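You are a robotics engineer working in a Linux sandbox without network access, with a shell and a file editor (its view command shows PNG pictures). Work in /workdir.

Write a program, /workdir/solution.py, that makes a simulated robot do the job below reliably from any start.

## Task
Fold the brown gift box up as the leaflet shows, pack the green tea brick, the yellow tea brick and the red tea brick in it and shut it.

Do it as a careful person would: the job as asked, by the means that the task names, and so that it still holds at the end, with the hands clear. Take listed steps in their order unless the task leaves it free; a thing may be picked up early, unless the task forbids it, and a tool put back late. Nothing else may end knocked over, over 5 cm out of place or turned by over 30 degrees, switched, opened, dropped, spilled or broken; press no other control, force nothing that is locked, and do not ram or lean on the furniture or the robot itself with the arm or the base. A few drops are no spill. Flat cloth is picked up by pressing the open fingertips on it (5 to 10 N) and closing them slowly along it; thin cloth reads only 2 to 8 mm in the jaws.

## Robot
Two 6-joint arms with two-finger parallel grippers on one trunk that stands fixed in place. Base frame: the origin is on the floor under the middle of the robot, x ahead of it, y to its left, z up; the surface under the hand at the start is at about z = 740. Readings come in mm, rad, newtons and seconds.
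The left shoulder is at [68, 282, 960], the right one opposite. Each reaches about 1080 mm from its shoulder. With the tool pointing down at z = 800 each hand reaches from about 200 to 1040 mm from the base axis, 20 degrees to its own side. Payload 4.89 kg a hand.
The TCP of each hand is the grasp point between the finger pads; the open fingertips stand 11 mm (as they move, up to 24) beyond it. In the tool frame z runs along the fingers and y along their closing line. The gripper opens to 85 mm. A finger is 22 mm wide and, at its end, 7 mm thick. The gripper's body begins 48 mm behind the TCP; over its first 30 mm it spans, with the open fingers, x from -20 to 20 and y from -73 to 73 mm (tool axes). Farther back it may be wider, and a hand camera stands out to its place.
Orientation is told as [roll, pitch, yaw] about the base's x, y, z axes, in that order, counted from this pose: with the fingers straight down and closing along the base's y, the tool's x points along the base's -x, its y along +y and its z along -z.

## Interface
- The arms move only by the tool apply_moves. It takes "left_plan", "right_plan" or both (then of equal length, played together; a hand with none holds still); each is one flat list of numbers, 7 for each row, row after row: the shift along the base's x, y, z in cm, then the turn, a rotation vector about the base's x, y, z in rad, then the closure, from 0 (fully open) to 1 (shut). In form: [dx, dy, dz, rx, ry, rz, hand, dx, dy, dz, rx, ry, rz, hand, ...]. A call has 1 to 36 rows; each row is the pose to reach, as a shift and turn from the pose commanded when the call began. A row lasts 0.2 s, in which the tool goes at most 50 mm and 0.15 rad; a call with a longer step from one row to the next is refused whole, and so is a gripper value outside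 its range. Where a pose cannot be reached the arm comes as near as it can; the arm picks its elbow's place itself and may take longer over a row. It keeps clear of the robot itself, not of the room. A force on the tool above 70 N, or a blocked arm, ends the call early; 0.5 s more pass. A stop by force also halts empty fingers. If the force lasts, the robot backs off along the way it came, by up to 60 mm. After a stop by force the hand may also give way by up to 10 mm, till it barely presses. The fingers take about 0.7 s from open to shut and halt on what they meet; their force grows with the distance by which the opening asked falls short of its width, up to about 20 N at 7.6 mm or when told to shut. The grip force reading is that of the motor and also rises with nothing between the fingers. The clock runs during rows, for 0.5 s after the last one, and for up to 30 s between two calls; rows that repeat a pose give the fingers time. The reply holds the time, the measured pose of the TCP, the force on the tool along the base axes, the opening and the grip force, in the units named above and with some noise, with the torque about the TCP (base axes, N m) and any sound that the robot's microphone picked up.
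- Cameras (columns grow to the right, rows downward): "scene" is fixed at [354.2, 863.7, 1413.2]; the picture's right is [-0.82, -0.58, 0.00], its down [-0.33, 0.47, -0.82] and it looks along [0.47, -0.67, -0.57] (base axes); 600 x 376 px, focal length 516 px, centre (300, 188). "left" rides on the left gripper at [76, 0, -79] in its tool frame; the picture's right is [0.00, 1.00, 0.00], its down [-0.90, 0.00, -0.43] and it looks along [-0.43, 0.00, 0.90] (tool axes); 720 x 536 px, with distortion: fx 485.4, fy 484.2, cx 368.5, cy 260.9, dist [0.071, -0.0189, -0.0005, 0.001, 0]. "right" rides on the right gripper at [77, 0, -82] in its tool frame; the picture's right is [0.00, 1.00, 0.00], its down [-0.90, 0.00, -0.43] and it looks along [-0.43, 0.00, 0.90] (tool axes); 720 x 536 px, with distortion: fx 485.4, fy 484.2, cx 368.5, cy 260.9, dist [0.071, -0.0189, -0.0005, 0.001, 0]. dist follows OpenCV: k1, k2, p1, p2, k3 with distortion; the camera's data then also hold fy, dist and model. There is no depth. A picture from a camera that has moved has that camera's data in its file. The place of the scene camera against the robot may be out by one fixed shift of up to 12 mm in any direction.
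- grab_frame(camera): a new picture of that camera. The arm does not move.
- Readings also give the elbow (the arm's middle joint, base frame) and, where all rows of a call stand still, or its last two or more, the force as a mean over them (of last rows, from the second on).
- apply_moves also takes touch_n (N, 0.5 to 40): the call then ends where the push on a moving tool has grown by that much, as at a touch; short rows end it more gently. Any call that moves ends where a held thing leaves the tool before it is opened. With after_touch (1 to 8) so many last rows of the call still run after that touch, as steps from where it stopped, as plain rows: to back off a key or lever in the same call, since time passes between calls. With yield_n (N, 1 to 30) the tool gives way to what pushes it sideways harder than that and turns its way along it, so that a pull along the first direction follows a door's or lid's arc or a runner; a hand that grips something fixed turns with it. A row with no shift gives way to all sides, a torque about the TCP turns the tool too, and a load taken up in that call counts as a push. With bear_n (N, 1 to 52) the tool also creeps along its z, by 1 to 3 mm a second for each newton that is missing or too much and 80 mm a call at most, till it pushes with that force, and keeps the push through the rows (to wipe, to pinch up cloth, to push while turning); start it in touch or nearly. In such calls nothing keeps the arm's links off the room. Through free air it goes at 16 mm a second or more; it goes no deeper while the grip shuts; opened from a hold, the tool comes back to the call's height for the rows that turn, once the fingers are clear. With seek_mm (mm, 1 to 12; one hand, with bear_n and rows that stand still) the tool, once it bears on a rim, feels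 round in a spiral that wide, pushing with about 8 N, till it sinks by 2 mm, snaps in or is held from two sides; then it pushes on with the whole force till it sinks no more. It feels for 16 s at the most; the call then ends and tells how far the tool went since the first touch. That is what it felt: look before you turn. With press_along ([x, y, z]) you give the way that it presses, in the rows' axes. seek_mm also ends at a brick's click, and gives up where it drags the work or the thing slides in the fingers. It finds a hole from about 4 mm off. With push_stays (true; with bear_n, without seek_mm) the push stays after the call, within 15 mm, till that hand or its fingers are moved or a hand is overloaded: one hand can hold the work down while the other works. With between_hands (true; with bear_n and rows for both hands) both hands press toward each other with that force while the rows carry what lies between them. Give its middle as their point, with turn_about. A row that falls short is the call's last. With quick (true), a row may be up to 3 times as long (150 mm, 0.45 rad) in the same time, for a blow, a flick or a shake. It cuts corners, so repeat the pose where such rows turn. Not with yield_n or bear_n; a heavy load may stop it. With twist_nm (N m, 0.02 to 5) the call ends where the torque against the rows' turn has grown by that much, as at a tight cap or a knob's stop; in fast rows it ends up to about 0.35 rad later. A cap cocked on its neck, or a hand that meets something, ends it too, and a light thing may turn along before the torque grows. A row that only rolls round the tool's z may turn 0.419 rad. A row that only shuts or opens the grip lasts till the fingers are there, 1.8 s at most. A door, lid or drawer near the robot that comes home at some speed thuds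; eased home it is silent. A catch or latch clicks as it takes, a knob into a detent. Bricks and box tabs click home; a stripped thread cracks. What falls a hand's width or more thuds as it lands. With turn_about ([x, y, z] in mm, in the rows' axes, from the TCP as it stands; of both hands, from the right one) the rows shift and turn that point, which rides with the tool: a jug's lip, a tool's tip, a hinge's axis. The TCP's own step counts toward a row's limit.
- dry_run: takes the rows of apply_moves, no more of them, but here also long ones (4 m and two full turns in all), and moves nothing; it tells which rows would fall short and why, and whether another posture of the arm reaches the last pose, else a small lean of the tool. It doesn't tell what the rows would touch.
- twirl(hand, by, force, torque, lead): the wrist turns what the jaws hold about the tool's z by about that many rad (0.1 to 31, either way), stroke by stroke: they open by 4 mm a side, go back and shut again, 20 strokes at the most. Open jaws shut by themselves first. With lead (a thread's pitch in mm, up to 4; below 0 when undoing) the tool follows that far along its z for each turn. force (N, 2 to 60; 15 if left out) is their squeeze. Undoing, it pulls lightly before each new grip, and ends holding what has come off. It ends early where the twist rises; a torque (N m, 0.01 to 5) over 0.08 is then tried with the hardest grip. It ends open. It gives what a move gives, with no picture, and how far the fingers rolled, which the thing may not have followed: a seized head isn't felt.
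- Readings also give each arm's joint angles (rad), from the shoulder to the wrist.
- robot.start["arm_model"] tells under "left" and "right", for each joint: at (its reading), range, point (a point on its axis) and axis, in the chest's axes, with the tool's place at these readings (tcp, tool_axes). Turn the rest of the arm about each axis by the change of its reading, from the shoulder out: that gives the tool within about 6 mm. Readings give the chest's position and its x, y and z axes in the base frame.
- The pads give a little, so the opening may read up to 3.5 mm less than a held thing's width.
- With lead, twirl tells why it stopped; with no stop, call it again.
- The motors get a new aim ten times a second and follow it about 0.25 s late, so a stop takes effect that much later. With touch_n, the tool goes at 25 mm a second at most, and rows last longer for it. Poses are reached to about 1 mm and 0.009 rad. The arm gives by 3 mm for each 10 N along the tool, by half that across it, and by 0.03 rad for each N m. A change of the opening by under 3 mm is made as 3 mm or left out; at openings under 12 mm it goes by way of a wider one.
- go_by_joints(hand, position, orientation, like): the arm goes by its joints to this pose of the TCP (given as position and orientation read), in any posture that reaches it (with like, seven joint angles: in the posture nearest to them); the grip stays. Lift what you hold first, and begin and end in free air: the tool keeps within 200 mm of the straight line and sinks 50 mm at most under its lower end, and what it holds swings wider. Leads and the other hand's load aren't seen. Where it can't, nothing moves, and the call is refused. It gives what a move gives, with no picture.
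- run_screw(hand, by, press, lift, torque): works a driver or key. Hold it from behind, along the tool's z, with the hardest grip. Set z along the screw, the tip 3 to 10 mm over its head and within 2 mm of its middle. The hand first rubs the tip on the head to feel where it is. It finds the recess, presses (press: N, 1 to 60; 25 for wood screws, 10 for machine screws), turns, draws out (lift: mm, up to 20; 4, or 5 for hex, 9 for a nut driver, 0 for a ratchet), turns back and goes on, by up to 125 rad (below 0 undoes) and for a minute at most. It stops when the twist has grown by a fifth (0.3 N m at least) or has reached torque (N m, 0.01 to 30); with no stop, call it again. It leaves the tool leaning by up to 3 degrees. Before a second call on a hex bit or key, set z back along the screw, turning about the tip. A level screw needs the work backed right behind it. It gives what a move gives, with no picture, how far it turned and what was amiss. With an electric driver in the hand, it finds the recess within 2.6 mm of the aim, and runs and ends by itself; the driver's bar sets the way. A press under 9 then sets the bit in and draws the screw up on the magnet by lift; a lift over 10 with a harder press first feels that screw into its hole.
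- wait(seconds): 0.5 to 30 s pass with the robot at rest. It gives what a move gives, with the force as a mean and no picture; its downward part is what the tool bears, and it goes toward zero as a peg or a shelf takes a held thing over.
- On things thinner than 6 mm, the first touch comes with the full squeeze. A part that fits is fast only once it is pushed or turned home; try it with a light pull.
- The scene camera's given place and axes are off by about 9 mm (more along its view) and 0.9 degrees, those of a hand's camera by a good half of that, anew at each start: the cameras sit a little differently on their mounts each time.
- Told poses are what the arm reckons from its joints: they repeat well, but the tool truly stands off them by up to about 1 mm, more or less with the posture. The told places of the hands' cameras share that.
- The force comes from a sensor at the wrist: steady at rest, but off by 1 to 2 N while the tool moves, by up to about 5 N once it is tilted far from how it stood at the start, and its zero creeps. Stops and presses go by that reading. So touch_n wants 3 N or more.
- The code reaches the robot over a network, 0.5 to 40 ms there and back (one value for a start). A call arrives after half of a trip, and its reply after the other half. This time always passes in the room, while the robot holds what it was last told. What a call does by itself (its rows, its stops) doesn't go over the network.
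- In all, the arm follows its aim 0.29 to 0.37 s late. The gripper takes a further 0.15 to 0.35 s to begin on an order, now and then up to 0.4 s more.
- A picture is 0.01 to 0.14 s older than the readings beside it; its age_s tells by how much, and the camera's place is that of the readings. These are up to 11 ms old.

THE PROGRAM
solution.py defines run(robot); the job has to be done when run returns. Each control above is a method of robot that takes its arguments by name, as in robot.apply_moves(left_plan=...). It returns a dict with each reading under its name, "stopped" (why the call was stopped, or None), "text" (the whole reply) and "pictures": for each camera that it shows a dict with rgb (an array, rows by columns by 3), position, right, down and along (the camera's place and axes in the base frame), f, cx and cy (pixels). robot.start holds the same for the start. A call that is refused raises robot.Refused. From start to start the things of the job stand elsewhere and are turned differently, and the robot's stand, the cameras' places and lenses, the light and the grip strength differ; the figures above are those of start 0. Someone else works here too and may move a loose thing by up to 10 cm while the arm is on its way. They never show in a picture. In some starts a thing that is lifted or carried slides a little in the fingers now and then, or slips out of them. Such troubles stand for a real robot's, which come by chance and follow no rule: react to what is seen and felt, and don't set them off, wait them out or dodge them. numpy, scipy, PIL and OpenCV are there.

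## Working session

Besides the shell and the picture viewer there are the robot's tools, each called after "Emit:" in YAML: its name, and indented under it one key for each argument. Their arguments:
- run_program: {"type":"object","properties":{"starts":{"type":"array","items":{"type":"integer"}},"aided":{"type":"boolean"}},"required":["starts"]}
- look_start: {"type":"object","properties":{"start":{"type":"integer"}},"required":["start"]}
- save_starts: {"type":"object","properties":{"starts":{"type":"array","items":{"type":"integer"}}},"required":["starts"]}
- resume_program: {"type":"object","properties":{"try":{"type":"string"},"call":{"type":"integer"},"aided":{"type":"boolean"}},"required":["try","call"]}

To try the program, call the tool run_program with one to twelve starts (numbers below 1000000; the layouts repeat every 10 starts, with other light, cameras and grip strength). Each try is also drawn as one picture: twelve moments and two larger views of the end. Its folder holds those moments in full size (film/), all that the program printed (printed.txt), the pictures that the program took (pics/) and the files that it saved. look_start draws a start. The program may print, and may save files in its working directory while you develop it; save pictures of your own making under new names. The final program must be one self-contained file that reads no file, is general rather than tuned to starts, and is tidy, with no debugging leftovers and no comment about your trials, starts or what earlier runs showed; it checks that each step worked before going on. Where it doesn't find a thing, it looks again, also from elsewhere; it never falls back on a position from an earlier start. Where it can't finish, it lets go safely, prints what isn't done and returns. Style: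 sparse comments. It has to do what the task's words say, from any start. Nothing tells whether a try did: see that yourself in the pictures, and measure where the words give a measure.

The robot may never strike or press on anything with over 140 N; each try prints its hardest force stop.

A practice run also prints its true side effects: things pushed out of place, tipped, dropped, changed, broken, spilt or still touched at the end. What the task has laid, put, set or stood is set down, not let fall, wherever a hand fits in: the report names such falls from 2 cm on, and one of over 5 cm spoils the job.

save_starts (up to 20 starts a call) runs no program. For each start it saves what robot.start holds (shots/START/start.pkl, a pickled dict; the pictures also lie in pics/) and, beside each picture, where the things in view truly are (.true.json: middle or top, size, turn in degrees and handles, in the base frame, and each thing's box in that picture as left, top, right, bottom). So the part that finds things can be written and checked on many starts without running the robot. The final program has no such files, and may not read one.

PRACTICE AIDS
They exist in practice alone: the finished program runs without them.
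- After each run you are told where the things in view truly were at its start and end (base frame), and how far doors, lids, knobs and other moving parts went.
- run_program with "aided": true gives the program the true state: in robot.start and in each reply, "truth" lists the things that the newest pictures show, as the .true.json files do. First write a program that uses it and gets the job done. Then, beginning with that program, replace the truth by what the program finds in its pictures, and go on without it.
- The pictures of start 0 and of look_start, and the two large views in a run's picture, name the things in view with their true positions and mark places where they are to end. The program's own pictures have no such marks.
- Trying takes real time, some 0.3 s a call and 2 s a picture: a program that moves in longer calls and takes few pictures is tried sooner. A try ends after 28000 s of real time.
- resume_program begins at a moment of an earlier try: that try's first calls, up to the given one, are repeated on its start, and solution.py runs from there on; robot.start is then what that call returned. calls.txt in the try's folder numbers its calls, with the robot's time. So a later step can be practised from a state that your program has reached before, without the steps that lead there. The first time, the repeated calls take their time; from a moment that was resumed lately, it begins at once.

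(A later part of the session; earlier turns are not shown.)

```bash
cd /workdir; sed -n 1,430p src/d_job.py
```

```text
SIDES = ['left side', 'right side']
EARS = [f'{side} {end} ear' for side in HANDS for end in ('back', 'front')]
WINGS = ['left wing', 'right wing']
LID_PARTS = WINGS + ['flap', 'back wall', 'lid']
NEAR_CORNER = (-11, 0, 0)
# Which end of the side, how far the ear is bent, and the least of that which it has to keep.
EAR_FOLDS = {'back': (1, 145, 78), 'front': (-1, 134, 62)}
# Each brick's place in the tray: x toward the front wall, y, and the width by which it is gripped to go there.
SLOTS = {'green': (24, -26, 56), 'yellow': (-28, -26, 56), 'red': (-1, 40, 40)}


class Frame:
    def __init__(self, origin, yaw):
        self.origin, self.yaw, self.axes = np.array(origin, float), yaw, flat_turn(yaw)

    def point(self, x, y):
        return self.origin + self.axes @ [x, y]

    def local(self, point):
        return (point[..., :2] - self.origin) @ self.axes

    def pose(self, point, lean=(0, 0), spin=0, opening=0, corner=(0, 0, 0)):
        return hand_pose([*self.point(*point[:2]), point[2]], self.axes @ lean, spin + self.yaw, opening, corner)


def beneath(angle, radius):
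    """How far out and how high a point on a panel's outer face is, from its crease."""
    out, up = unit(angle)
    return radius * out + CARD * up, CARD + radius * up - CARD * out


def viewpoint(hand, target, distance, lean, spin=0):
    """The pose from which the camera has the target in the part of its picture that the fingers leave free."""
    sighted = np.array([76, 0, -103]) + distance * np.array([-0.25, 0, 0.97])
    return first_reachable(hand, (hand_pose([*target, 0], (lean[0] - more, lean[1]), spin, corner=sighted)
                                  for more in range(0, 41, 4)))


class Eyes:
    """Keeps track of the box, the bricks and the table's edge."""

    def __init__(self, robot):
        self.robot = robot
        self.arms = Arms(robot)
        self.cameras = {hand: Camera() for hand in HANDS}
        self.box = dict(FLAT)
        self.bricks = {}
        self.fallen = set()
        self.packed = set()
        self.overview = []
        self.edge = None

    def picture(self, hand):
        pose = self.arms.measured(hand, self.arms.pose[hand])
        picture = self.robot.grab_frame(camera=hand)['pictures'][hand]
        return View(picture, self.cameras[hand], pose)

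    def pictures(self, poses, z=220):
        self.arms.travel(poses, z, rest=2)
        return [self.picture(hand) for hand in poses]

    def sweep(self, attempt):
        views, y = [], (210, 140, 330)[attempt]
        for x, lean in ((640, 0), (740, -18)):
            views += self.pictures({h: hand_pose([x, SIGN[h] * y, 330], (lean, 0)) for h in HANDS})
        self.overview = list(views)
        return views

    def survey(self):
        """Finds everything, and fits the cameras' mounts to views of the blank from all round."""
        for attempt in range(3):
            views = self.sweep(attempt)
            blank = search(views, {**FLAT, 'x': 800.0}, np.arange(-180, 180, 5), 300)
            frame = Frame((blank['x'], blank['y']), blank['yaw'])
            for hand in HANDS:
                self.arms.travel({OTHER[hand]: self.arms.aside(OTHER[hand])}, 220)
                notch = min(frame.point(115, 90), frame.point(115, -90), key=lambda p: p[0] - SIGN[hand] * p[1])
                for target, distance, spin in ((frame.point(50, 0), 390, -80), (notch, 200, -80),
                                               (notch, 200, 80), (frame.point(50, 0), 390, 80)):
                    views += self.pictures({hand: viewpoint(hand, target, distance, (-8, 0), spin)}, 80)
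            self.box, share = fit(views, blank, cameras=list(self.cameras.values()))
            edge = table_edge(views, self.box)
            if share > 0.8 and edge:
                self.edge = Frame((edge[0] - 2, 0), edge[1])
                self.note_bricks(views)
                return
            self.arms.travel({h: self.arms.aside(h) for h in HANDS}, 220)
        raise Trouble('the blank was not found')

    def note_bricks(self, views):
        nearest = {}
        for view in views:
            for colour, brick in view.bricks(BRICK[2]).items():
                far = np.linalg.norm(brick[:2] - view.place[:2])
                if far < nearest.get(colour, np.inf):
                    nearest[colour], self.bricks[colour] = far, brick[:3]

    def sight(self, view, colour, near):
        """x, y, yaw and stance of a brick. One that has fallen need not show its label."""
        z = BRICK[2] + 2 * CARD * self.in_tray(near)
        seen = view.bricks(z).get(colour)
        return view.unlabelled_brick(colour, z, self.box) if seen is None and colour in self.fallen else seen

    def spot(self, colour, near):
        """Looks down on the place where a brick should be."""
        hand = self.hand_for(near)
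        self.bricks.pop(colour, None)
        self.arms.travel({OTHER[hand]: self.arms.aside(OTHER[hand])}, 220)
        for lean in ((12, 0), (-10, 15), (0, -15)):
            view, = self.pictures({hand: viewpoint(hand, near, 300, lean)})
            seen = self.sight(view, colour, near)
            if seen is not None:
                self.bricks[colour] = seen[:3]
                return seen
        return None

    def find_brick(self, colour):
        for attempt in range(3):
            if colour not in self.bricks:
                views = self.sweep(attempt)
                self.note_bricks(views)
                for view in views:
                    seen = None if colour in self.bricks else self.sight(view, colour, view.place)
                    if seen is not None:
                        self.spot(colour, seen[:2])
        if colour not in self.bricks:
            raise Trouble(f'the {colour} brick was not found')
        return self.bricks[colour]

    def look(self, loose=(), scanned=(), slant=0, middle=40):
        """Measures the box's place and the creases that are loose; the scanned ones may be at any angle."""
        for attempt in range(3):
            target = self.ahead().point(middle, 0)
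            views = self.pictures({h: viewpoint(h, target, 420, (slant - 8 * attempt, SIGN[h] * 22)) for h in HANDS})
            box = search(views, self.box, self.box['yaw'] + np.arange(-20, 21, 4) * (1 + 3 * attempt), 150)
            box, share = fit(views, box, loose)
            if scanned:
                box, share = max((box, share), fit(views, scan(views, box, scanned), loose), key=lambda found: found[1])
            if share > 0.7:
                self.box = box
                return views
        raise Trouble('the box is not in the shape that it should have')

    def box_has_moved(self):
        """Whether the hands, from where they are, see the mat where the box should be."""
        views = [self.picture(hand) for hand in HANDS]
        covers = [view.cover(slabs(self.box)) & view.free for view in views]
        bare = sum(int((cover & view.mat).sum()) for cover, view in zip(covers, views))
        return bare > 0.06 * sum(int(cover.sum()) for cover in covers)

    def is_bare(self, point):
        xs, ys = (middle + np.arange(-70.0, 71, 10) for middle in point)
        mat = sum(int(view.from_above(view.mat & view.free, xs, ys).sum()) for view in self.overview)
        return mat > 0.8 * sum(int(view.from_above(view.free, xs, ys).sum()) for view in self.overview)

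    def in_tray(self, point):
        return bool((np.abs(self.ahead().local(point)) < (FLOOR_X, FLOOR_Y)).all())

    def hand_for(self, point):
        return 'left' if point[1] > 0 or self.in_tray(point) else 'right'

    def clear_of_box(self, pose, laden=False):
        """Whether a hand in this pose keeps off the parts of the box that stand up."""
        half, margin = pose[6] / 2, 8 if laden else 3
        hand = [lattice((-11, 11), (-half - 14, half + 14), 0), HAND_BODY]
        hand = np.vstack(hand + [lattice((-28, 28), (-20, 20), 7)] * laden) @ tool_axes(pose).T + pose[:3]
        hand[:, :2] = self.ahead().local(hand)
        parts = [part for part in slabs({**self.box, 'x': 0, 'y': 0, 'yaw': 0}) if part[:, 2].max() > 15]
        return not any(((hand > part.min(0) - (margin, margin, 200)) & (hand < part.max(0) + margin)).all(1).any()
                       for part in parts)

    def clear_of_bricks(self, pose, colour):
        """Whether fingers in this pose keep off all bricks but the one of this colour."""
        tray, half = self.behind(), pose[6] / 2 + 8
        fingers = lattice((-11, 11), (-half, half), 0) @ tool_axes(pose).T + pose[:3]
        others = [Frame(brick[:2], brick[2]) for name, brick in self.bricks.items() if name != colour]
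        others += [Frame(tray.point(*SLOTS[name][:2]), tray.yaw + 90) for name in self.packed]
        return not any((np.abs(other.local(fingers)) < BRICK[:2] / 2 + 1.5).all(1).any() for other in others)

    def ahead(self):
        """The box's frame with x toward the lid."""
        return Frame((self.box['x'], self.box['y']), wrap(self.box['yaw']))

    def behind(self):
        """The box's frame with x toward the front wall."""
        return Frame((self.box['x'], self.box['y']), wrap(self.box['yaw'] + 180))


class Job(Eyes):
    def __init__(self, robot):
        super().__init__(robot)
        self.held = {}

    # Bricks

    def grip_on(self, hand, brick, spin, opening):
        """The pose for gripping a brick, leaning toward the shoulder where it lies far off."""
        spin += wrap(brick[2] - spin, 90)
        back = unit(spin) * np.copysign(1, unit(spin) @ (shoulder(hand)[:2] - brick[:2]))
        grip = first_reachable(hand, (hand_pose([*brick[:2], 50], lean * back, spin, opening)
                                      for lean in range(0, 41, 4)))
        return at_height(grip, 7 + 0.06 * slant_of(grip))

    def ways_to_grip(self, hand, colour, wanted):
        """Spin, opening and width of each grip that the arm and the things nearby allow, the best first."""
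        brick, ways = self.bricks[colour], []
        for k in range(4):
            spin, width = wrap(brick[2] + 90 * k), BRICK[1 - k % 2]
            for opening in (width + 24, width + 10):
                grip = self.grip_on(hand, brick, spin, opening)
                free = self.clear_of_box(grip) and self.clear_of_bricks(grip, colour)
                if free and abs(spin) < 140 and reachable(hand, grip):
                    ways.append((round(slant_of(grip)), width != wanted, abs(spin), (spin, opening, width)))
                    break
        return [way[-1] for way in sorted(ways)]

    def approach(self, hand, colour, spin, opening):
        """Brings the open hand over a brick, looking twice. Returns the brick unless it has gone elsewhere."""
        arms, brick = self.arms, self.bricks[colour]
        above = backed(self.grip_on(hand, brick, spin, opening), 120)
        arms.travel({OTHER[hand]: arms.aside(OTHER[hand]), hand: eased(hand, above)}, 220, rest=2)
        seen = self.sight(self.picture(hand), colour, brick)
        if seen is None or np.linalg.norm(seen[:2] - brick[:2]) > 25:
            self.spot(colour, (brick if seen is None else seen)[:2])
            return None
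        self.bricks[colour], grip = seen[:3], self.grip_on(hand, seen, spin, opening)
        if seen[3] != LYING:
            return seen
        if not self.clear_of_box(grip):
            return None
        arms.move({hand: [eased(hand, backed(grip, 75)), backed(grip, 32)]}, rest=3)
        if colour in self.fallen:
            return seen
        near = self.sight(self.picture(hand), colour, seen)
        if near is None or np.linalg.norm(near[:2] - seen[:2]) > 8:
            self.spot(colour, seen[:2])
            return None
        return np.r_[near[:3], LYING]

    def pick(self, colour, wanted=None):
        """Takes up a brick, by the width wanted if it can, and returns the hand. Else it only frees the brick."""
        arms, misses = self.arms, 0
        for _ in range(8):
            hand = self.hand_for(self.find_brick(colour))
            ways = self.ways_to_grip(hand, colour, wanted)
            if misses >= min(len(ways), 2):
                break
            spin, opening, width = ways[misses]
            brick = self.approach(hand, colour, spin, opening)
            if brick is None:
                continue
            if brick[3] != LYING:
                break
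            grip = self.grip_on(hand, brick, spin, opening)
            arms.move({hand: backed(grip, 26)}, rest=0)
            if arms.move({hand: grip}, 4, touch=6):
                arms.move({hand: opened(grip, width - 10)}, rest=3)
                if -3.5 < arms.width(hand) - width < 1.5:
                    self.held[hand] = colour, width, grip[2]
                    del self.bricks[colour]
                    return hand
                arms.move({hand: grip}, rest=3)
            arms.lift(60, hand, step=15)
            misses += 1
        self.rake(colour)
        return None

    def rake(self, colour):
        """Draws a brick into the open by a fingertip on its top, which also lays it flat."""
        arms, frame = self.arms, self.behind()
        brick = self.spot(colour, self.find_brick(colour)[:2])
        if brick is None:
            return
        way = frame.point(*SLOTS['red'][:2]) - brick[:2]
        if not self.in_tray(brick):
            away = brick[:2] - frame.origin
            way = 50 * away / np.linalg.norm(away)
            way[0] = np.clip(way[0], self.edge.origin[0] + 70 - brick[0], max(0, 900 - brick[0]))
        if brick[3] == UPRIGHT:
            way = unit(brick[2] + 90) * np.copysign(30, way @ unit(brick[2] + 90))
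        way *= np.clip(np.linalg.norm(way), 10 if brick[3] == LYING else 30, 47) / np.linalg.norm(way)
        hand = self.hand_for(brick)
        finger = eased(hand, hand_pose([*brick[:2], 68], spin=wrap(np.degrees(np.arctan2(way[1], way[0])) + 90, 180)))
        arms.travel({OTHER[hand]: arms.aside(OTHER[hand]), hand: finger}, 220)
        if not arms.move({hand: at_height(finger, 10)}, 3, touch=4):
            strokes = int(np.linalg.norm(way) / 16) + 1
            for _ in range(strokes):
                if arms.pose[hand][2] > 15:
                    arms.stroke(hand, way / strokes, 5)
        arms.lift(90, hand, step=15)
        self.fallen.add(colour)
        self.spot(colour, brick[:2] + way)

    def shift(self, hand, *path):
        """Moves a brick. Returns whether it is still in the fingers."""
        arms, width = self.arms, self.held[hand][1]
        kept = arms.move({hand: [opened(eased(hand, pose), width - 10) for pose in path]}, 25, laden=True)
        if kept and arms.width(hand) > width - 7:
            return True
        self.recover(hand)
        return False

    def recover(self, hand):
        """Looks for the brick that has slipped from this hand."""
        arms, (colour, width, _) = self.arms, self.held.pop(hand)
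        self.fallen.add(colour)
        arms.move({hand: opened(arms.pose[hand], width + 6)}, rest=3)
        self.spot(colour, arms.pose[hand][:2])

    def carry(self, hand, *goals):
        """Takes a brick over each goal in turn, as low as the box allows. Returns whether it is still held."""
        for goal in goals:
            start = self.arms.pose[hand]
            for z in (35, 72, 175):
                way = at_height(start, z), opened(at_height(goal, z), start[6])
                if all(self.clear_of_box(eased(hand, pose), laden=True) for pose in np.linspace(*way, 40)):
                    break
            if not self.shift(hand, *way):
                return False
        return True

    def set_down(self, hand, surface, clearance):
        """Lowers the brick and lets it go. Returns False if it slips, or if something is in the way."""
        arms, (_, width, height) = self.arms, self.held[hand]
        above, goal = arms.pose[hand], at_height(arms.pose[hand], surface + height - 0.5)
        arms.move({hand: goal}, 4, touch=5, laden=True)
        if arms.width(hand) < width - 7:
            self.recover(hand)
            return False
        if arms.pose[hand][2] > goal[2] + 12:
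            self.shift(hand, above)
            return False
        arms.move({hand: opened(arms.pose[hand], width + clearance)}, rest=3)
        del self.held[hand]
        arms.lift(70, hand, step=12)
        return True

    def well_placed(self, point, margin=0):
        """Whether a brick here is in easy reach, and safe from the blank's way to the edge and from the folding."""
        way = np.linspace(self.ahead().point(35, 0), self.edge.point(110, 0), 10)
        return (np.linalg.norm(way - point, axis=1).min() > 290 + margin
                and reachable(self.hand_for(point), hand_pose([point[0] + margin, point[1], 130])))

    def clear_bricks(self):
        for _ in range(20):
            awkward = [colour for colour in SLOTS if not self.well_placed(self.find_brick(colour)[:2])]
            if not awkward:
                return
            hand = self.pick(awkward[0])
            if hand:
                self.park(hand)
            else:
                self.look()
        raise Trouble('the bricks could not be moved out of the way')

    def park(self, hand):
        (colour, width, _), grip = self.held[hand], self.arms.pose[hand]
        spots = [self.edge.point(x, SIGN[hand] * y) for y in (370, 410, 450) for x in range(70, 271, 20)]
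        spots = [p for p in spots if self.well_placed(p, 12)
                 and all(np.linalg.norm(p - brick[:2]) > 100 for brick in self.bricks.values())]
        spots.sort(key=lambda p: (not self.is_bare(p), self.edge.local(p)[0] < 120, np.linalg.norm(p - grip[:2])))
        for spot in spots:
            if self.carry(hand, np.r_[spot, grip[2:]]) and self.set_down(hand, 0, 20):
                self.bricks[colour] = np.r_[spot, grip[5] + 90 * (width == BRICK[0])]
            if hand not in self.held:
                return
        raise Trouble('there is no room to put a brick aside')

    # The flat blank

    def line_up(self, slack=1):
        """Drags the blank to the table's edge, front wall first, so that a finger can get under its panels."""
        for _ in range(12):
            now = self.ahead()
            x, y = self.edge.local(now.origin)
            askew = wrap(self.edge.yaw - now.yaw)
            if abs(askew) < slack and abs(x - 24) < 2.5 * slack and abs(y) < 25:
                return
            middle = now.point(35, 0)
            room = (self.edge.local(middle)[0] - 20) / 95
            most = 2 * np.degrees(np.arcsin(np.clip(room, 0, 0.55)))
            goal = self.edge.point(24 + 35 if abs(askew) < 20 else 110, 0)
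            self.drag(middle, goal, np.clip(askew, -most, most))
            self.note_bricks(self.look())
            self.clear_bricks()
        raise Trouble('the blank could not be lined up with the edge')

    def drag(self, start, goal, angle):
        span, lean = (95, 12) if max(self.box[name] for name in SIDES) < 10 else (50, 20)

        def fingers(share, z):
            across = span * unit(self.edge.yaw + 90 + angle * (share - 0.5))
            middle = start + (goal - start) * share
            return {h: hand_pose([*middle + s * across, z], (0, s * lean), s * -90 + angle * (share - 0.5))
                    for h, s in SIGN.items()}

        self.arms.travel(fingers(0, 15), 120, rest=2)
        if self.box_has_moved():
            return
        self.arms.move(fingers(0, 1), 5)
        path = [fingers(share, 1) for share in np.linspace(0, 1, 13)]
        self.arms.move({h: [row[h] for row in path] for h in HANDS}, 10)
        self.arms.lift(20, *HANDS, step=6)
        place = goal + flat_turn(angle) @ (self.ahead().origin - start)
        self.box.update(x=place[0], y=place[1], yaw=self.box['yaw'] + angle)

    def hold(self, frame, hand, point, lean=(0, 25), z=90):
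        """Presses the card to the table with one finger."""
        s = SIGN[hand]
        finger = eased(hand, frame.pose([*point, 15], (lean[0], s * lean[1]), s * -90))
        self.arms.travel({hand: finger}, z, rest=0)
        self.arms.move({hand: at_height(finger, -4)}, 6)

    # The tray

    def fold_side(self, hand, top):
        arms, frame, s = self.arms, self.ahead(), SIGN[hand]

        def finger(out, z, lean=35):
            return frame.pose([-50, s * (FLOOR_Y + out), z], (-6, s * lean), s * -90, corner=NEAR_CORNER)

        def bender(angle):
            return finger(*beneath(angle, 34), np.interp(angle, [90, 145], [35, 14]))

        arms.travel({hand: finger(64, 90)}, 90)
        self.hold(frame, OTHER[hand], (8, -s * 10))
        arms.move({hand: [finger(64, 20), finger(64, -16), finger(36, -16)]
                   + [bender(a) for a in np.linspace(-26, top, 26)]})
```

```bash
cd /workdir; sed -n 430,850p src/d_job.py
```

```text
                   + [bender(a) for a in np.linspace(-26, top, 26)]})
        arms.wait(20)
        arms.move({hand: [bender(a) for a in np.linspace(top, 50, 12)] + [finger(44, 40), finger(44, 90)]})
        arms.lift(90, OTHER[hand], step=20)

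    def fold_sides(self):
        for attempt in range(3):
            self.line_up(4)
            for hand in HANDS:
                if self.box[hand + ' side'] < 78:
                    self.fold_side(hand, 158 + 5 * attempt)
                    self.box.update({hand + ' side': 90, hand + ' front ear': -24, hand + ' back ear': -24})
            self.look(SIDES + EARS, SIDES)
            if min(self.box[name] for name in SIDES) >= 78:
                return
        raise Trouble('the sides do not stay up')

    def fold_ear(self, hand, end, top):
        arms, frame, s = self.arms, self.ahead(), SIGN[hand]

        def finger(angle, z=14):
            x, y = flat_turn(angle) @ [40, -12]
            return frame.pose([end * (60.7 + x), s * (88 - y), z], (0, s * 8), s * -90)

        arms.travel({hand: finger(-48)}, 70, rest=0)
        arms.move({hand: [finger(a) for a in np.linspace(-48, top, 26)]})
        arms.wait(10)
        arms.move({hand: [finger(a) for a in np.linspace(top, 45, 10)] + [finger(45, 90)]})

    def fold_ears(self):
        for attempt in range(3):
            for hand, s in SIGN.items():
                ends = [end for end in EAR_FOLDS if self.box[f'{hand} {end} ear'] < EAR_FOLDS[end][2]]
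                if ends:
                    self.arms.travel({hand: self.ahead().pose([60, s * 180, 120], (0, s * 8), s * -90)}, 90)
                    self.hold(self.ahead(), OTHER[hand], (8, -s * 25))
                    for end in ends:
                        self.fold_ear(hand, EAR_FOLDS[end][0], EAR_FOLDS[end][1] + 6 * attempt)
                        self.box[f'{hand} {end} ear'] = 84
                    self.arms.lift(90, OTHER[hand], step=20)
            self.look(SIDES + EARS, EARS)
            if all(self.box[f'{hand} {end} ear'] >= EAR_FOLDS[end][2] for hand in HANDS for end in EAR_FOLDS):
                return
        raise Trouble('the ears do not stay folded in')

    def roll_front(self):
        """Raises the front wall and rolls its inner part over the ears."""
        arms, frame = self.arms, self.ahead()

        def lifter(out, z):
            return frame.pose([-FLOOR_X - out, 0, z], (-35, 0), corner=NEAR_CORNER)

        def roller(angle):
            lean = -np.interp(angle, [0, 30, 90, 150], [35, 30, 10, 0])
            with_edge = 90 - angle > -lean
            crease = np.array([np.interp(angle, [30, 60], [-64, -66.5]), WALL + CARD])
            x, z = crease + flat_turn(90 - angle) @ [42 if with_edge else 29, np.interp(angle, [60, 180], [1.4, 6.4])]
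            return frame.pose([x, 0, z], (lean, 0), 90, corner=(0, -6.5 if with_edge else 6.5, 0))

        arms.travel({'right': lifter(126, 90)}, 90)
        self.hold(frame, 'left', (45, 0), (20, 8))
        arms.move({'right': [lifter(126, -30), lifter(76, -30)] + [lifter(*beneath(a, 78)) for a in range(-20, 86, 5)]})
        arms.move({'right': roller(-5)})
        for first, last in ((0, 60), (60, 100), (100, 150)):
            arms.move({'right': [roller(a) for a in np.arange(first, last + 1, 2.5)]})
        arms.wait(10)
        arms.move({'right': [roller(a) for a in range(150, 0, -10)] + [frame.pose([-140, 0, 90], (-35, 0), 90)]})

    def jaws_on_wall(self):
        """The right hand's way from outside the rolled wall till it has the wall between its jaws."""
        return [self.ahead().pose([x, 0, z], (lean, 0), 90, opening, (0, opening / 2, 0)) for x, z, opening, lean in (
            (-150, 70, 70, -50), (-100, 15, 70, -50), (-80, 20, 70, -50), (-65, 25, 70, -50), (-65, 25, 50, -42),
            (-65, 24, 42, -32), (-65.5, 17, 36, -18), (-65.5, 10, 32, -6), (-65.5, 6, 28, 0))]

    def squeeze_front(self):
        """Shuts the jaws on the rolled wall till its tabs stand over their slots."""
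        arms, way = self.arms, self.jaws_on_wall()
        arms.move({'right': way[:2]})
        arms.move({'right': way[2:]}, 5)
        for x, z, opening in ((-54, 6, 22), (-55, 6, 15), (-57, 7, 8), (-60, 8, 0)):
            arms.move({'right': self.ahead().pose([x, 0, z], spin=90, opening=opening)}, 4, rest=3)
        return 6 < arms.width('right') < 13

    def lock_front(self):
        """Slides the tray onto the table by its squeezed wall, and presses the wall's top till both tabs click."""
        arms, start = self.arms, self.ahead()
        frame = Frame(start.point(105 - self.edge.local(start.origin)[0], 0), start.yaw)

        def jaws(opening):
            return frame.pose([-60, 0, 8], spin=90, opening=opening)

        def presser(z, y=64):
            return frame.pose([-60, y, z], (0, 35), -90, corner=(11, 0, 0))

        arms.travel({'left': presser(80, 130)}, 80)
        arms.move({'right': jaws(0)}, 12)
        self.box.update(x=frame.origin[0], y=frame.origin[1])
        arms.move({'left': [presser(65), presser(52)]}, 20)
        for z in (39, 35, 31, 27):
            arms.move({'left': presser(z)}, 3, rest=2)
            arms.move({'right': jaws(13)}, rest=5)
            if arms.clicks >= 2:
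                break
            arms.move({'right': jaws(0)}, rest=3)
        arms.move({'left': [presser(60), presser(80, 130)]}, 10)
        return arms.clicks >= 2

    def fold_front(self):
        arms = self.arms
        self.line_up(4.5)
        arms.clicks = 0
        self.roll_front()
        for _ in range(3):
            if self.squeeze_front() and self.lock_front():
                break
            self.hold(self.ahead(), 'left', (45, 0), (20, 8))
            arms.move({'right': self.jaws_on_wall()[::-1]}, 8)
        else:
            raise Trouble('the tabs do not click home')
        arms.move({'right': opened(arms.pose['right'], 26)}, rest=3)
        arms.lift(90, 'right', step=15)
        self.box.update({name: 89 for name in SIDES + EARS[1::2]})
        self.box.update({'front wall': 90, 'wall top': 82, 'inner wall': 98})
        self.look(['front wall'], ['front wall'])
        if self.box['front wall'] < 78:
            raise Trouble('the front wall does not stand')
        self.box['front wall'] = 90

    def slide_tray(self, origin, yaw):
        """Slides the tray round by its front wall."""
        arms, start = self.arms, self.ahead()
        start.yaw = wrap(start.yaw + 90) - 90
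        middle, goal = start.point(80, 0), Frame(origin, yaw).point(80, 0)
        frames = [Frame(point - 80 * unit(angle), angle)
                  for point, angle in zip(np.linspace(middle, goal, 25), np.linspace(start.yaw, yaw, 25))]
        low = 25 if self.packed or any(map(self.in_tray, self.bricks.values())) else 14

        def jaws(frame, z, opening):
            return frame.pose([-61, 0, z], (0, -lean), 90, opening)

        for lean in range(0, 36, 5):
            if all(reachable('left', jaws(frame, 70, 0)) for frame in frames):
                break
        arms.travel({'right': arms.aside('right')}, 220)
        arms.travel({'left': jaws(start, 56, 30)}, 220)
        if arms.move({'left': jaws(start, low, 30)}, 5, touch=6):
            arms.move({'left': jaws(start, low, 0)}, rest=3)
            if 6 < arms.width('left') < 13:
                if arms.move({'left': [jaws(frame, low + 6, 0) for frame in frames]}, 20, laden=True):
                    arms.move({'left': jaws(frames[-1], low, 0)}, 5)
                reached = arms.pose['left']
                yaw = reached[5] - 90
                self.box.update(zip('xy', reached[:2] + 61 * unit(yaw)), yaw=yaw)
            arms.move({'left': opened(arms.pose['left'], 26)}, rest=3)
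        arms.lift(70, 'left', step=20)

    def move_tray(self, origin, yaw, slack, loose, slant=0):
        for _ in range(5):
            if np.linalg.norm(self.ahead().origin - origin) < slack and abs(wrap(self.box['yaw'] - yaw)) < slack / 2:
                return
            self.slide_tray(origin, yaw)
            self.look(loose, slant=slant)
        raise Trouble('the tray could not be moved')

    def turn_round(self):
        origin = self.edge.point(163, 15 + max(0, self.edge.origin[0] - 675))
        self.move_tray(origin, self.edge.yaw - 180, 5, ['back wall'])

    # The lid

    def under_lid(self, frame, wall, lid=0, radius=100):
        crease = np.array([-FLOOR_X, CARD]) + WALL * unit(180 - wall)
        x, z = crease + flat_turn(180 - wall - lid) @ [radius, CARD]
        return frame.pose([x, -12, z], (-35, 0), corner=NEAR_CORNER)

    def raise_back(self):
        """Stands the back wall up, then lays the lid down again, as its wings can't be folded in the air."""
        arms, frame = self.arms, self.behind()

        def presser(angle):
            x, z = flat_turn(angle) @ [68, CARD]
            return frame.pose([-FLOOR_X - x, -10, CARD + z], (0, -25), 90)

        outside = frame.pose([-290, -12, -35], (-35, 0), corner=NEAR_CORNER)
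        arms.travel({'right': outside}, 110)
        self.hold(frame, 'left', (-15, 15), (15, 15))
        arms.move({'right': [self.under_lid(frame, a, 0, 141) for a in range(-10, 101, 5)]})
        arms.move({'right': [self.under_lid(frame, a, 0, 141) for a in range(100, 30, -6)]
                   + [at_height(outside, 130), at_height(outside, 210)]})
        arms.move({'right': [at_height(presser(65), 235)] + [presser(a) for a in range(65, -1, -5)]})
        arms.move({'right': at_height(presser(0), -4)}, 6)
        arms.wait(20)
        arms.move({'left': arms.lifted('left', 90)}, 8)

    def fold_wing(self, hand, top):
        arms, frame, s = self.arms, self.behind(), SIGN[hand]

        def finger(out, z, lean=35):
            return frame.pose([-195, s * (82.6 + out), z], (0, s * lean), s * -90, corner=NEAR_CORNER)

        def bender(angle):
            return finger(*beneath(angle, 27), np.interp(angle, [90, 145], [35, 12]))

        arms.travel({hand: finger(58, 20)}, 150, rest=0)
        arms.move({hand: [finger(58, -12), finger(30, -12)] + [bender(a) for a in np.linspace(-20, top, 26)]})
        arms.wait(15)
        arms.move({hand: [bender(a) for a in np.linspace(top, 60, 12)] + [finger(28, 50), finger(28, 90)]})

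    def fold_flap(self, top):
        arms, frame = self.arms, self.behind()

        def finger(out, z):
            return frame.pose([-228 - out, -10, z], (-35, 0), corner=NEAR_CORNER)

        def bender(angle):
            return finger(*beneath(angle, 27))

        arms.travel({'right': finger(62, -16)}, 90, rest=0)
        arms.move({'right': [finger(29, -16)] + [bender(a) for a in np.linspace(-30, top, 26)]})
        arms.wait(15)
        arms.move({'right': [bender(a) for a in np.linspace(top, 60, 12)] + [finger(32, 50), finger(32, 90)]})

    def hold_lid(self, hand):
        if self.arms.pose[hand][2] > 0:
            self.hold(self.behind(), hand, (-135, SIGN[hand] * 25))
        self.arms.lift(90, OTHER[hand], step=20)

    def fold_lid(self):
        for attempt in range(3):
            for hand in HANDS:
                if self.box[OTHER[hand] + ' wing'] < 84:
                    self.hold_lid(OTHER[hand])
                    self.fold_wing(hand, 155 + 7 * attempt)
                    self.box[OTHER[hand] + ' wing'] = 91
            if self.box['flap'] < 48:
                self.hold_lid('left')
                self.fold_flap(108 + 7 * attempt)
                self.box['flap'] = 60
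            self.arms.lift(90, *HANDS, step=10)
            self.box['back wall'] = 5
            self.look(WINGS + ['flap', 'back wall', 'floor'], WINGS + ['flap', 'back wall'], middle=150)
            if min(self.box[name] for name in WINGS) >= 84 and self.box['flap'] >= 48:
                return
            self.turn_round()
        raise Trouble('the wings or the flap do not stay folded')

    def stand_lid(self):
        arms = self.arms
        for attempt in range(3):
            frame, top = self.behind(), 88 + 6 * attempt
            outside = frame.pose([-265, -12, -25], (-35, 0))
            arms.travel({'right': outside}, 110)
            self.hold(frame, 'left', (-15, 15), (15, 15))
            arms.move({'right': [self.under_lid(frame, -10)]
                       + [self.under_lid(frame, a, min(a, 12)) for a in np.linspace(0, top, 23)]})
            arms.wait(10)
            arms.move({'right': [self.under_lid(frame, a) for a in range(top, 35, -8)] + [at_height(outside, 70)]})
            arms.lift(220, *HANDS, step=25)
            self.box.update({'back wall': 46, 'floor': 0})
            self.look(LID_PARTS, ['back wall'], -15)
            if self.box['back wall'] > 38:
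                return
            self.turn_round()
        raise Trouble('the back wall does not stay up')

    def turn_sideways(self):
        self.move_tray(self.edge.point(105, 0), self.edge.yaw - 90, 12, LID_PARTS, -15)

    # Packing

    def check_packed(self):
        """Looks into the tray. A brick that doesn't lie flat in its place has to be taken again."""
        arms, frame, seen = self.arms, self.behind(), {}
        arms.travel({'right': arms.aside('right')}, 220)
        for distance, lean in ((250, 0), (220, -10), (300, 8)):
            if self.packed - set(seen):
                view, = self.pictures({'left': viewpoint('left', frame.origin, distance, (lean, 0))})
                sights = {colour: self.sight(view, colour, frame.origin) for colour in self.packed}
                seen.update({colour: brick for colour, brick in sights.items() if brick is not None})
        for colour in sorted(self.packed):
            brick, slot = seen.get(colour), SLOTS[colour][:2]
            if brick is not None and brick[3] == LYING:
                half = np.abs(flat_turn(brick[2] - frame.yaw)) @ BRICK[:2] / 2
                if (np.abs(frame.local(brick) - slot) + half < BRICK[1::-1] / 2 + 9).all():
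                    continue
            self.packed.remove(colour)
            self.fallen.add(colour)
            self.spot(colour, frame.point(*slot))

    def put_in(self, colour):
        arms, frame, (x, y, width) = self.arms, self.behind(), SLOTS[colour]
        hand = self.pick(colour, width)
        if not hand:
            return
        grip, spin = arms.pose[hand], -180 if width == BRICK[0] else -90
        if slant_of(grip) > 2 or self.held[hand][1] != width:
            self.park(hand)
            return
        start = frame.local(grip)
        way = [(*start * min(1, 190 / np.linalg.norm(start)), spin)]
        if start[0] < -FLOOR_X - 20:
            first = max(start[0], -300) if start[1] < -140 else -300
            way = [(first, -160, -235), (-70, -160, -235), (x, -140, spin)]
        if not self.carry(hand, *(frame.pose([a, b, 0], spin=s) for a, b, s in way)):
            return
        top, goal = backed(arms.pose[hand], BRICK[2] - self.held[hand][2]), frame.pose([x, y, 0], spin=spin)
        seen = self.picture(hand).bricks(top[2]).get(colour)
        if seen is not None:
            goal[:2] -= np.clip(seen[:2] - top[:2], -10, 10)
        if self.carry(hand, goal) and self.set_down(hand, 2 * CARD, 6):
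            self.packed.add(colour)
        elif hand in self.held:
            self.park(hand)

    def pack(self):
        for _ in range(30):
            missing = [colour for colour in SLOTS if colour not in self.packed]
            if not missing:
                return
            self.put_in(min(missing, key=lambda colour: not self.in_tray(self.find_brick(colour))))
            self.look(['back wall', 'flap'], slant=-15)
            loose = [colour for colour, brick in self.bricks.items() if self.in_tray(brick)]
            self.turn_sideways()
            for colour in loose:
                self.spot(colour, self.ahead().origin)
            if not loose:
                self.check_packed()
        raise Trouble('the bricks could not all be put in')

    def close_lid(self):
        """One hand pushes the lid over and steadies the back wall; the other tucks the flap in and presses."""
        arms, frame = self.arms, self.behind()

        def pusher(wall, lid, lean):
            crease = np.array([-FLOOR_X, CARD]) + WALL * unit(180 - wall)
            x, z = crease + flat_turn(180 - wall - lid) @ [55, CARD]
            return frame.pose([x, 0, z], (lean, 0), -90, corner=(0, 6.5, 0))

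        def cradle(lid, opening, lean):
            x, z = np.array([-FLOOR_X, WALL + CARD]) + flat_turn(90 - lid) @ [55, CARD]
            return frame.pose([x, 0, z], (lean, 0), -90, opening, (0, opening / 2 + 3, 0))

        def helper(x, z, lean=20, corner=(0, 0, 0)):
            return frame.pose([x, 0, z], (lean, 0), -180, corner=corner)

        def tucker(x, z):
            return helper(x, z, 12, NEAR_CORNER)

        arms.travel({'right': frame.pose([-235, 0, 60], (-35, 0), -90), 'left': helper(62, 60)}, 230)
        arms.move({'left': helper(62, 41)}, 5)
        arms.move({'right': [pusher(a, max(0, a - 50) / 3, -45) for a in range(31, 89, 4)]})
        arms.move({'right': [pusher(90, a, np.interp(a, [12, 58], [-45, -28])) for a in range(12, 59, 2)]})
        arms.move({'right': [cradle(58, opening, -28) for opening in (0, 40, 75)]}, 5)
        arms.move({'right': [cradle(58, 75, -42), cradle(58, 63, -42)]}, 4)
        arms.move({'left': [helper(62, 56), helper(110, 60)]})
        arms.move({'left': [helper(110, 100), tucker(85, 78)], 'right': cradle(69, 63, -34)}, 10)
        arms.move({'left': [tucker(70, 76), tucker(58, 72), tucker(47, 69)]}, 3)
        for lid, x, z in ((74, 48, 62), (78, 50, 57), (82, 52, 55)):
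            arms.move({'left': tucker(x, z), 'right': cradle(lid, 63, lid / 2 - 68)}, 3)
        arms.move({'left': [tucker(75, 56), helper(90, 100), helper(50, 100, 0), helper(50, 75, 0)]}, 10)
        arms.move({'left': helper(50, 56, 0)}, 3)
        arms.move({'right': frame.pose([-110, 0, 110], (-34, 0), -90, 63)})
        arms.move({'left': helper(52, 46, 0)}, 3)
        arms.wait(25)
        arms.lift(70, 'left', step=5)

    def shut(self):
        for _ in range(3):
            self.close_lid()
            try:
                self.box.update({'back wall': 88, 'lid': 92, 'flap': 88})
                self.look(['back wall', 'lid'], ['lid', 'back wall'], -25, 0)
            except Trouble:
                self.box.update({'back wall': 50, 'lid': 45, 'flap': 60})
                self.look(LID_PARTS, ['lid', 'back wall', 'lid'], -25, 0)
            if self.box['back wall'] + self.box['lid'] > 174:
                return
        raise Trouble('the lid does not stay shut')

    def let_go(self):
        arms = self.arms
        for hand in list(self.held):
            self.set_down(hand, 0, 12)
        for hand in HANDS:
            if arms.width(hand) > arms.pose[hand][6] + 4:
                arms.move({hand: opened(arms.pose[hand], min(arms.width(hand) + 30, 85))}, rest=3)
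            if arms.pose[hand][2] < 100:
                arms.move({hand: backed(arms.pose[hand], 80)}, 15)
        arms.travel({h: arms.aside(h) for h in HANDS}, 220)


STEPS = (('finding the things', Job.survey), ('moving the bricks aside', Job.clear_bricks),
         ('lining the blank up', Job.line_up), ('folding the sides', Job.fold_sides),
         ('folding the ears', Job.fold_ears), ('folding the front wall', Job.fold_front),
         ('turning the tray round', Job.turn_round),
         ('raising the back wall', Job.raise_back), ('folding the wings and the flap', Job.fold_lid),
         ('standing the lid up', Job.stand_lid), ('turning the box sideways', Job.turn_sideways),
         ('packing the bricks', Job.pack), ('shutting the lid', Job.shut))


def run(robot):
    job = Job(robot)
    for number, (_, step) in enumerate(STEPS):
        try:
            step(job)
        except (Trouble, robot.Refused) as trouble:
            print(f'Stopped: {trouble}. Not done:', ', '.join(name for name, _ in STEPS[number:]) + '.')
            break
    else:
        print('The box is folded, packed and shut.')
    try:
        job.let_go()
    except (Trouble, robot.Refused) as trouble:
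        print(f'The hands could not be drawn back: {trouble}')
```

```bash
cd /workdir; cat src/z_dev.py; cat my/exp_drop.py; ls runs | tail -30
```

```text
import pickle, time, traceback
np.set_printoptions(precision=1, suppress=True, linewidth=250)
LOG, FULL = open('log.txt', 'w'), open('full.txt', 'w')
SHORT = {'lid': 'LID', 'lid flap': 'FL', 'flap': 'FL', 'left lid wing': 'LW', 'right lid wing': 'RW', 'floor': 'tilt'}
def short(k): return SHORT.get(k) or ''.join(w[0] for w in k.split()).upper()
def log(*a):
    print(*a, file=LOG, flush=True); print(*a, file=FULL, flush=True)
class Spy:
    def __init__(s, robot, n0):
        s.r = robot; s.Refused = robot.Refused; s.start = robot.start; s.n = n0; s.T = {}; s.fresh = []; s.B = []; s.job = None; s.hist = []; s.note(s.start)
    def note(s, r):
        if r.get('truth'):
            s.fresh = []; s.B = [t for t in r['truth'] if t['name'] == 'tea brick']
            for t in r['truth']:
                k = t['name'].replace('brown gift box', '').strip()
                if k != 'tea brick': s.T[k] = t; s.fresh.append(k)
    def angles(s):
        return ' '.join(f"{short(k)}={t['now']:.0f}{'' if k in s.fresh else '?'}" for k, t in sorted(s.T.items()) if abs(t.get('now', 0)) > 0.6)
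    def __getattr__(s, name):
        def call(**kw):
            r = getattr(s.r, name)(**kw); s.n += 1; s.note(r)
            odd = [l for l in r['text'].split('\n') if (':' not in l[:34] or l.startswith(('sound', 'heard'))) and 'joints allow' not in l and not l.startswith('stopped')]
            if name != 'grab_frame':
                if odd: log(f'  [{s.n}] TEXT', str(odd)[:300])
                if r.get('stopped'): log(f'  [{s.n}] STOP', r['stopped'][:110])
                A = s.job.arms; old = A.reply; A.reply = r
                f = s.job.behind() if abs(wrap(s.job.box['yaw'])) > 60 and s.job.box['front wall'] else s.job.ahead()
                o = f'[{s.n}] '; Q = {h: A.measured(h) for h in HANDS}
                for h in HANDS:
                    if h + '_plan' in kw or np.linalg.norm(A.force(h)) > 4:
                        q = Q[h]; o += f"{h[0]}:{np.r_[f.local(q), q[2]].round().astype(int)} F{np.r_[A.force(h)[:2] @ f.axes, A.force(h)[2]]} " + (f'w{q[6]:.1f} ' if q[6] > 1 else '')
                A.reply = old; b = s.T.get('')
                if b: o += f"box{f.local(np.array(b['centre'])).round().astype(int)} {wrap(b['yaw'] + 90 - s.job.box['yaw']):.0f} {b.get('tilt') or ''} " + s.angles()
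                print(o, file=FULL, flush=True)
                s.hist.append((f'{s.n} ', {h: q + [0, 0, TABLE, 0, 0, 0, 0] for h, q in Q.items()}, dict(s.T), np.r_[f.origin, TABLE], f.yaw, list(s.B)))
            elif s.job:
                h = kw['camera']; A = s.job.arms
                pickle.dump((r['pictures'][h], h, A.measured(h, A.pose[h]), r.get('truth'), s.job.cameras[h].mount, s.job.cameras[h].gain, dict(s.job.box)), open(f'v{s.n:03d}.pkl', 'wb'))
            return r
        return call
_fit = fit
def fit(views, state, loose=(), cameras=()):
    S, q = _fit(views, state, loose, cameras); b = SPY.T.get('')
    o = f"  [{SPY.n}] fit q{q:.2f} {np.array([S['x'], S['y'], S['yaw']])} "
    if b: o += f"err{np.array([S['x'] - b['centre'][0], S['y'] - b['centre'][1], wrap(S['yaw'] - b['yaw'] - 90)])} "
    o += ' '.join(f'{short(k)}={S[k]:.0f}' for k in loose)
    for c in cameras: o += f' {c.mount}'
    SPY.last_fit = o + (' | ' + SPY.angles() if loose and b else ''); print(o, file=FULL, flush=True)
    if cameras or q <= 0.7: log(SPY.last_fit)
    return S, q
_look = Eyes.look
def look(self, *a, **k):
    r = _look(self, *a, **k); log(SPY.last_fit); return r
Eyes.look = look
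_bricks = View.bricks
def bricks(self, z):
    F = _bricks(self, z); o = ''
    for c, p in F.items():
        o += f'{c}{p} '
        if SPY.B:
            t = min(SPY.B, key=lambda t: np.hypot(*(p[:2] - t['centre'][:2]))); o += f"err{np.r_[p[:2] - t['centre'][:2], wrap(p[2] - t['yaw'], 180)]} "
    print(f'  [{SPY.n}] bricks z{z:.0f}', o, file=FULL, flush=True); return F
View.bricks = bricks
_moved = Eyes.box_has_moved
def box_has_moved(self):
    r = _moved(self)
    if r: log(f'  [{SPY.n}] MOVED')
    return r
Eyes.box_has_moved = box_has_moved
_unl = View.unlabelled_brick
def unlabelled_brick(self, colour, z, state):
    p = _unl(self, colour, z, state); o = ''
    if p is not None and SPY.B:
        t = min(SPY.B, key=lambda t: np.hypot(*(p[:2] - t['centre'][:2]))); o = f"err{np.r_[p[:2] - t['centre'][:2], wrap(p[2] - t['yaw'], 180)]} tilt{t['tilt']}"
    log(f'  [{SPY.n}] bare z{z:.0f}', colour, p, o); return p
View.unlabelled_brick = unlabelled_brick
def traced(name):
    f = getattr(Job, name)
    def g(self, *a):
        log(f'  [{SPY.n}] >{name}', *a); return f(self, *a)
    setattr(Job, name, g)
for _n in ('rake', 'recover', 'park', 'put_in', 'spot'): traced(_n)
KEEP = ('box', 'bricks', 'packed')
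def run(robot):
    global SPY
    first, n0, saved = 0, 0, None
    if RESUME:
        first = RESUME[1]; saved = pickle.load(open(f'/workdir/runs/{RESUME[0]}/state{first}.pkl', 'rb')); n0 = saved['n']
    SPY = Spy(robot, n0); job = SPY.job = Job(SPY)
    if saved:
        for k in KEEP: setattr(job, k, saved.get(k, {}))
        job.packed = set(job.packed)
        job.bricks = {c: b[:3] for c, b in job.bricks.items()}
        job.edge = Frame(*saved['edge']); job.arms.pose = saved['pose']; job.arms.clicks = saved['clicks']
        for h in HANDS: job.cameras[h].mount, job.cameras[h].gain = saved['cams'][h]
    t0 = time.time()
    try:
        for i, (name, step) in list(enumerate(STEPS))[first:LAST]:
            if job.edge: pickle.dump({**{k: getattr(job, k) for k in KEEP}, 'n': SPY.n, 'edge': (job.edge.origin, job.edge.yaw), 'pose': job.arms.pose, 'clicks': job.arms.clicks, 'cams': {h: (c.mount, c.gain) for h, c in job.cameras.items()}}, open(f'state{i}.pkl', 'wb'))
            log(f'== {i} {step.__name__} from call {SPY.n}' + (f' edge {job.edge.origin[0]:.1f} {job.edge.yaw:.1f}' if i == 1 else ''))
            step(job)
        log('END', SPY.n, f'{time.time() - t0:.0f}s', SPY.angles())
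    except Exception as e:
        log('FAILED', SPY.n, repr(e)[:300], ' < '.join(f'{f.name}:{f.lineno}' for f in traceback.extract_tb(e.__traceback__)[::-1][:5]))
    pickle.dump(SPY.hist, open('hist.pkl', 'wb'))

_carry, DONE = Job.carry, set()
def carry(self, hand, *goals):
    colour, width, _ = self.held[hand]
    if colour in DONE or len(goals) > 1 or not self.in_tray(goals[0]) or self.in_tray(self.arms.pose[hand]) or not self.box['front wall']:
        return _carry(self, hand, *goals)
    DONE.add(colour)
    rng = np.random.default_rng(int(abs(self.edge.origin[0]) * 1000) + len(DONE) + SEED)
    path = np.linspace(at_height(self.arms.pose[hand], 0), opened(goals[0], self.arms.pose[hand][6]), 200)
    cross = next(i for i, p in enumerate(path) if self.in_tray(p)); step = np.linalg.norm(path[1, :2] - path[0, :2])
    off = rng.uniform(-22, 40); goal = path[int(np.clip(cross + off / step, 0, 199))]
    self.shift(hand, at_height(self.arms.pose[hand], 72), at_height(goal, 72))
    self.arms.move({hand: opened(self.arms.pose[hand], width + 10)}, rest=5)
    log(f'  [{SPY.n}] DROP', colour, round(off))
    self.recover(hand)
    return False
Job.carry = carry
043_start26
043_start29
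043_start30
043_start33
044_start21
044_start25
044_start26
044_start29
044_start30
044_start33
045_start33
046_start31
046_start32
046_start34
046_start35
046_start36
046_start37
046_start38
046_start39
046_start40
046_start43
047_start21
047_start22
047_start24
047_start26
047_start27
047_start28
047_start29
047_start36
048_start36
```

```bash
cd /workdir; for d in 047_start27; do echo == $d; cut -c1-230 runs/$d/log.txt | tail -70; done
```

```text
== 047_start27
== 3 fold_sides from call 71
  [88] fit q0.98 [601.2   0.9  -0.9] err[-0.8 -0.1  0.1] LS=88 RS=88 LBE=-24 LFE=-24 RBE=-21 RFE=-16 | LBE=-26 LFE=-26 LS=90 RBE=-23 RFE=-23 RS=90
== 4 fold_ears from call 88
  [115] fit q0.97 [603.3   0.3  -0.9] err[-0.7 -0.7  0.1] LS=81 RS=82 LBE=90 LFE=82 RBE=92 RFE=80 | LBE=88 LFE=84 LS=83 RBE=89 RFE=82 RS=83
== 5 fold_front from call 115
  [136] TEXT ['heard: click, click']
  [142] fit q1.00 [680.1  -1.2  -1.2] err[ 0.1 -0.2 -0.2] FW=88 | FW=89 IW=92 LBE=88 LFE=90 LS=90 RBE=89 RFE=90 RS=90 WT=87
== 6 turn_round from call 142
  [154] fit q1.00 [ 738.6   14.5 -179.9] err[-0.4 -0.5  0.1] BW=1 | FW=89? IW=93 LBE=88 LFE=90 LS=90 RBE=89 RFE=90 RS=90 WT=86
== 7 raise_back from call 154
== 8 fold_lid from call 164
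  [185] fit q0.97 [ 739.1   14.2 -179.9] err[-1.9  0.2  0.1] LW=92 RW=93 FL=58 BW=8 tilt=1 | BW=6 FW=89? IW=93? LBE=88 LFE=90? LW=91 LS=90 FL=59 RBE=89 RFE=90 RW=92 RS=90 WT=86
== 9 stand_lid from call 185
  [195] fit q0.97 [ 741.3   14.2 -179.6] err[0.3 0.2 0.4] LW=90 RW=89 FL=60 BW=46 LID=1 | BW=46 FW=89? IW=93? LBE=88 LFE=90? LW=91 LS=90 LID=1 FL=59 RBE=89 RFE=90 RW=92 RS=90 WT=86
== 10 turn_sideways from call 195
  [206] fit q0.93 [679.1   1.4 -89.8] err[-0.9  1.4  0.2] LW=93 RW=89 FL=58 BW=44 LID=4 | BW=46 FW=89 IW=93 LBE=88? LFE=90? LW=91 LS=90? FL=59 RBE=89 RFE=90 RW=92 RS=90 WT=86
== 11 pack from call 206
  [206] >put_in green
  [219] DROP green 27
  [219] >recover right
  [220] >spot green [738.5  26.5]
  [226] fit q0.94 [679.2   1.3 -89.8] err[-0.8  0.3  0.2] BW=44 FL=58 | BW=46 FW=89 IW=93 LBE=88? LFE=90? LW=91 LS=90? FL=59 RBE=89 RFE=90 RW=92 RS=90 WT=86
  [226] >spot green [679.2   1.3]
  [229] >put_in green
  [229] >rake green
  [229] >spot green [734.5  24. ]
  [234] STOP stopped in row 19 (left hand): the force on the tool changed by as much as was asked; the commanded pose now l
  [238] >spot green [689.6  12.7]
  [244] fit q0.90 [648.2  -6.8 -89.8] err[-0.8  1.2  0.2] BW=43 FL=58 | BW=45 FW=89 IW=93 LBE=88? LFE=90? LW=91 LS=90? FL=59 RBE=89 RFE=90 RW=92 RS=90 WT=86
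  [255] fit q0.95 [679.5   0.4 -89.4] err[-1.5  0.4  0.6] LW=93 RW=88 FL=58 BW=42 LID=4 | BW=45 FW=89 IW=94 LBE=88? LFE=90? LW=90 LS=90? FL=59 RBE=89 RFE=90 RW=92 RS=90 WT=85
  [255] >spot green [679.5   0.4]
  [258] >put_in green
  [258] >rake green
  [258] >spot green [721.   20.6]
  [263] STOP stopped in row 18 (left hand): the force on the tool changed by as much as was asked; the commanded pose now l
  [267] >spot green [676.1   8.5]
  [273] fit q0.79 [663.4  -3.5 -89.4] err[-1.6  0.5  0.6] BW=42 FL=58 | BW=45 FW=89 IW=94 LBE=88? LFE=90? LW=90 LS=90? FL=59 RBE=89 RFE=90 RW=92 RS=90 WT=85
  [284] fit q0.93 [680.    1.5 -89.6] err[-1.   1.5  0.4] LW=93 RW=89 FL=58 BW=42 LID=4 | BW=44 FW=89 IW=94 LBE=88? LFE=90? LW=90 LS=90? FL=59 RBE=89 RFE=90 RW=92 RS=90 WT=85
  [284] >spot green [680.    1.5]
  [287] >put_in green
  [302] fit q0.96 [680.1   1.1 -89.6] err[-0.9  1.1  0.4] BW=42 FL=58 | BW=44 FW=89 IW=94 LBE=88? LFE=90? LW=90 LS=90? FL=59 RBE=89 RFE=90 RW=92 RS=90 WT=85
  [305] >put_in yellow
  [318] DROP yellow -4
  [318] >recover right
  [319] >spot yellow [771.1 -24.4]
  [322] bare z18 yellow [824.4 -32.2 179.7   0. ] err[53.4 -7.2 -0.3] tilt0
  [325] fit q0.89 [680.2   1.4 -89.6] err[-0.8  1.4  0.4] BW=42 FL=58 | BW=44 FW=89 IW=94 LBE=88 LFE=90 LW=90 LS=90 FL=59 RBE=89 RFE=90? RW=92? RS=90? WT=85
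  [328] >put_in yellow
  [330] bare z18 yellow [823.9 -32.1 180.1   0. ] err[52.9 -7.1  0.1] tilt0
  [343] fit q0.93 [680.1   1.3 -89.6] err[-0.9  1.3  0.4] BW=42 FL=58 | BW=44 FW=89 IW=94 LBE=88? LFE=90? LW=90 LS=90? FL=59 RBE=89 RFE=90 RW=92 RS=90 WT=85
  [346] bare z21 yellow [707.  -26.7   0.9   0. ] err[-0.  -0.7 -0.1] tilt180
  [346] >put_in red
  [357] DROP red 37
  [357] >recover left
  [358] >spot red [669.2  36.6]
  [364] fit q0.98 [680.3   1.5 -89.6] err[-0.7  0.5  0.4] BW=42 FL=58 | BW=44 FW=89 IW=94 LBE=88? LFE=90? LW=90 LS=90? FL=59 RBE=89 RFE=90 RW=92 RS=90 WT=85
  [364] >spot red [680.3   1.5]
  [367] >put_in red
  [367] >rake red
  [367] >spot red [650.6  29.8]
  [372] STOP stopped in row 14 (left hand): the force on the tool changed by as much as was asked; the commanded pose now l
  [375] >spot red [640.3   0.2]
  [381] fit q0.93 [680.3   1.5 -89.6] err[-0.7  0.5  0.4] BW=42 FL=58 | BW=44 FW=89 IW=94 LBE=88? LFE=90? LW=90 LS=90? FL=59 RBE=89 RFE=90 RW=92 RS=90 WT=85
  [381] >spot red [680.3   1.5]
  [384] >put_in red
  [399] fit q0.94 [680.3   1.5 -89.6] err[-0.7  0.5  0.4] BW=42 FL=58 | BW=44 FW=89 IW=94 LBE=88? LFE=90? LW=90 LS=90? FL=59 RBE=89 RFE=90 RW=92 RS=90 WT=85
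  [402] bare z21 yellow [707.5 -26.6 181.1   0. ] err[ 0.5 -0.6  0.1] tilt180
== 12 shut from call 402
  [423] fit q0.98 [681.9   4.6 -89.7] err[-0.1  0.6  0.3] BW=85 LID=90 | BW=87 FW=89 IW=94 LBE=89? LFE=90 LW=90? LS=90? LID=88 FL=90 RBE=89 RFE=90 RW=91 RS=90 WT=85
END 423 1115s BW=87 FW=89 IW=94 LBE=89? LFE=90 LW=90? LS=90? LID=88 FL=90 RBE=89 RFE=90 RW=91 RS=90 WT=85
```

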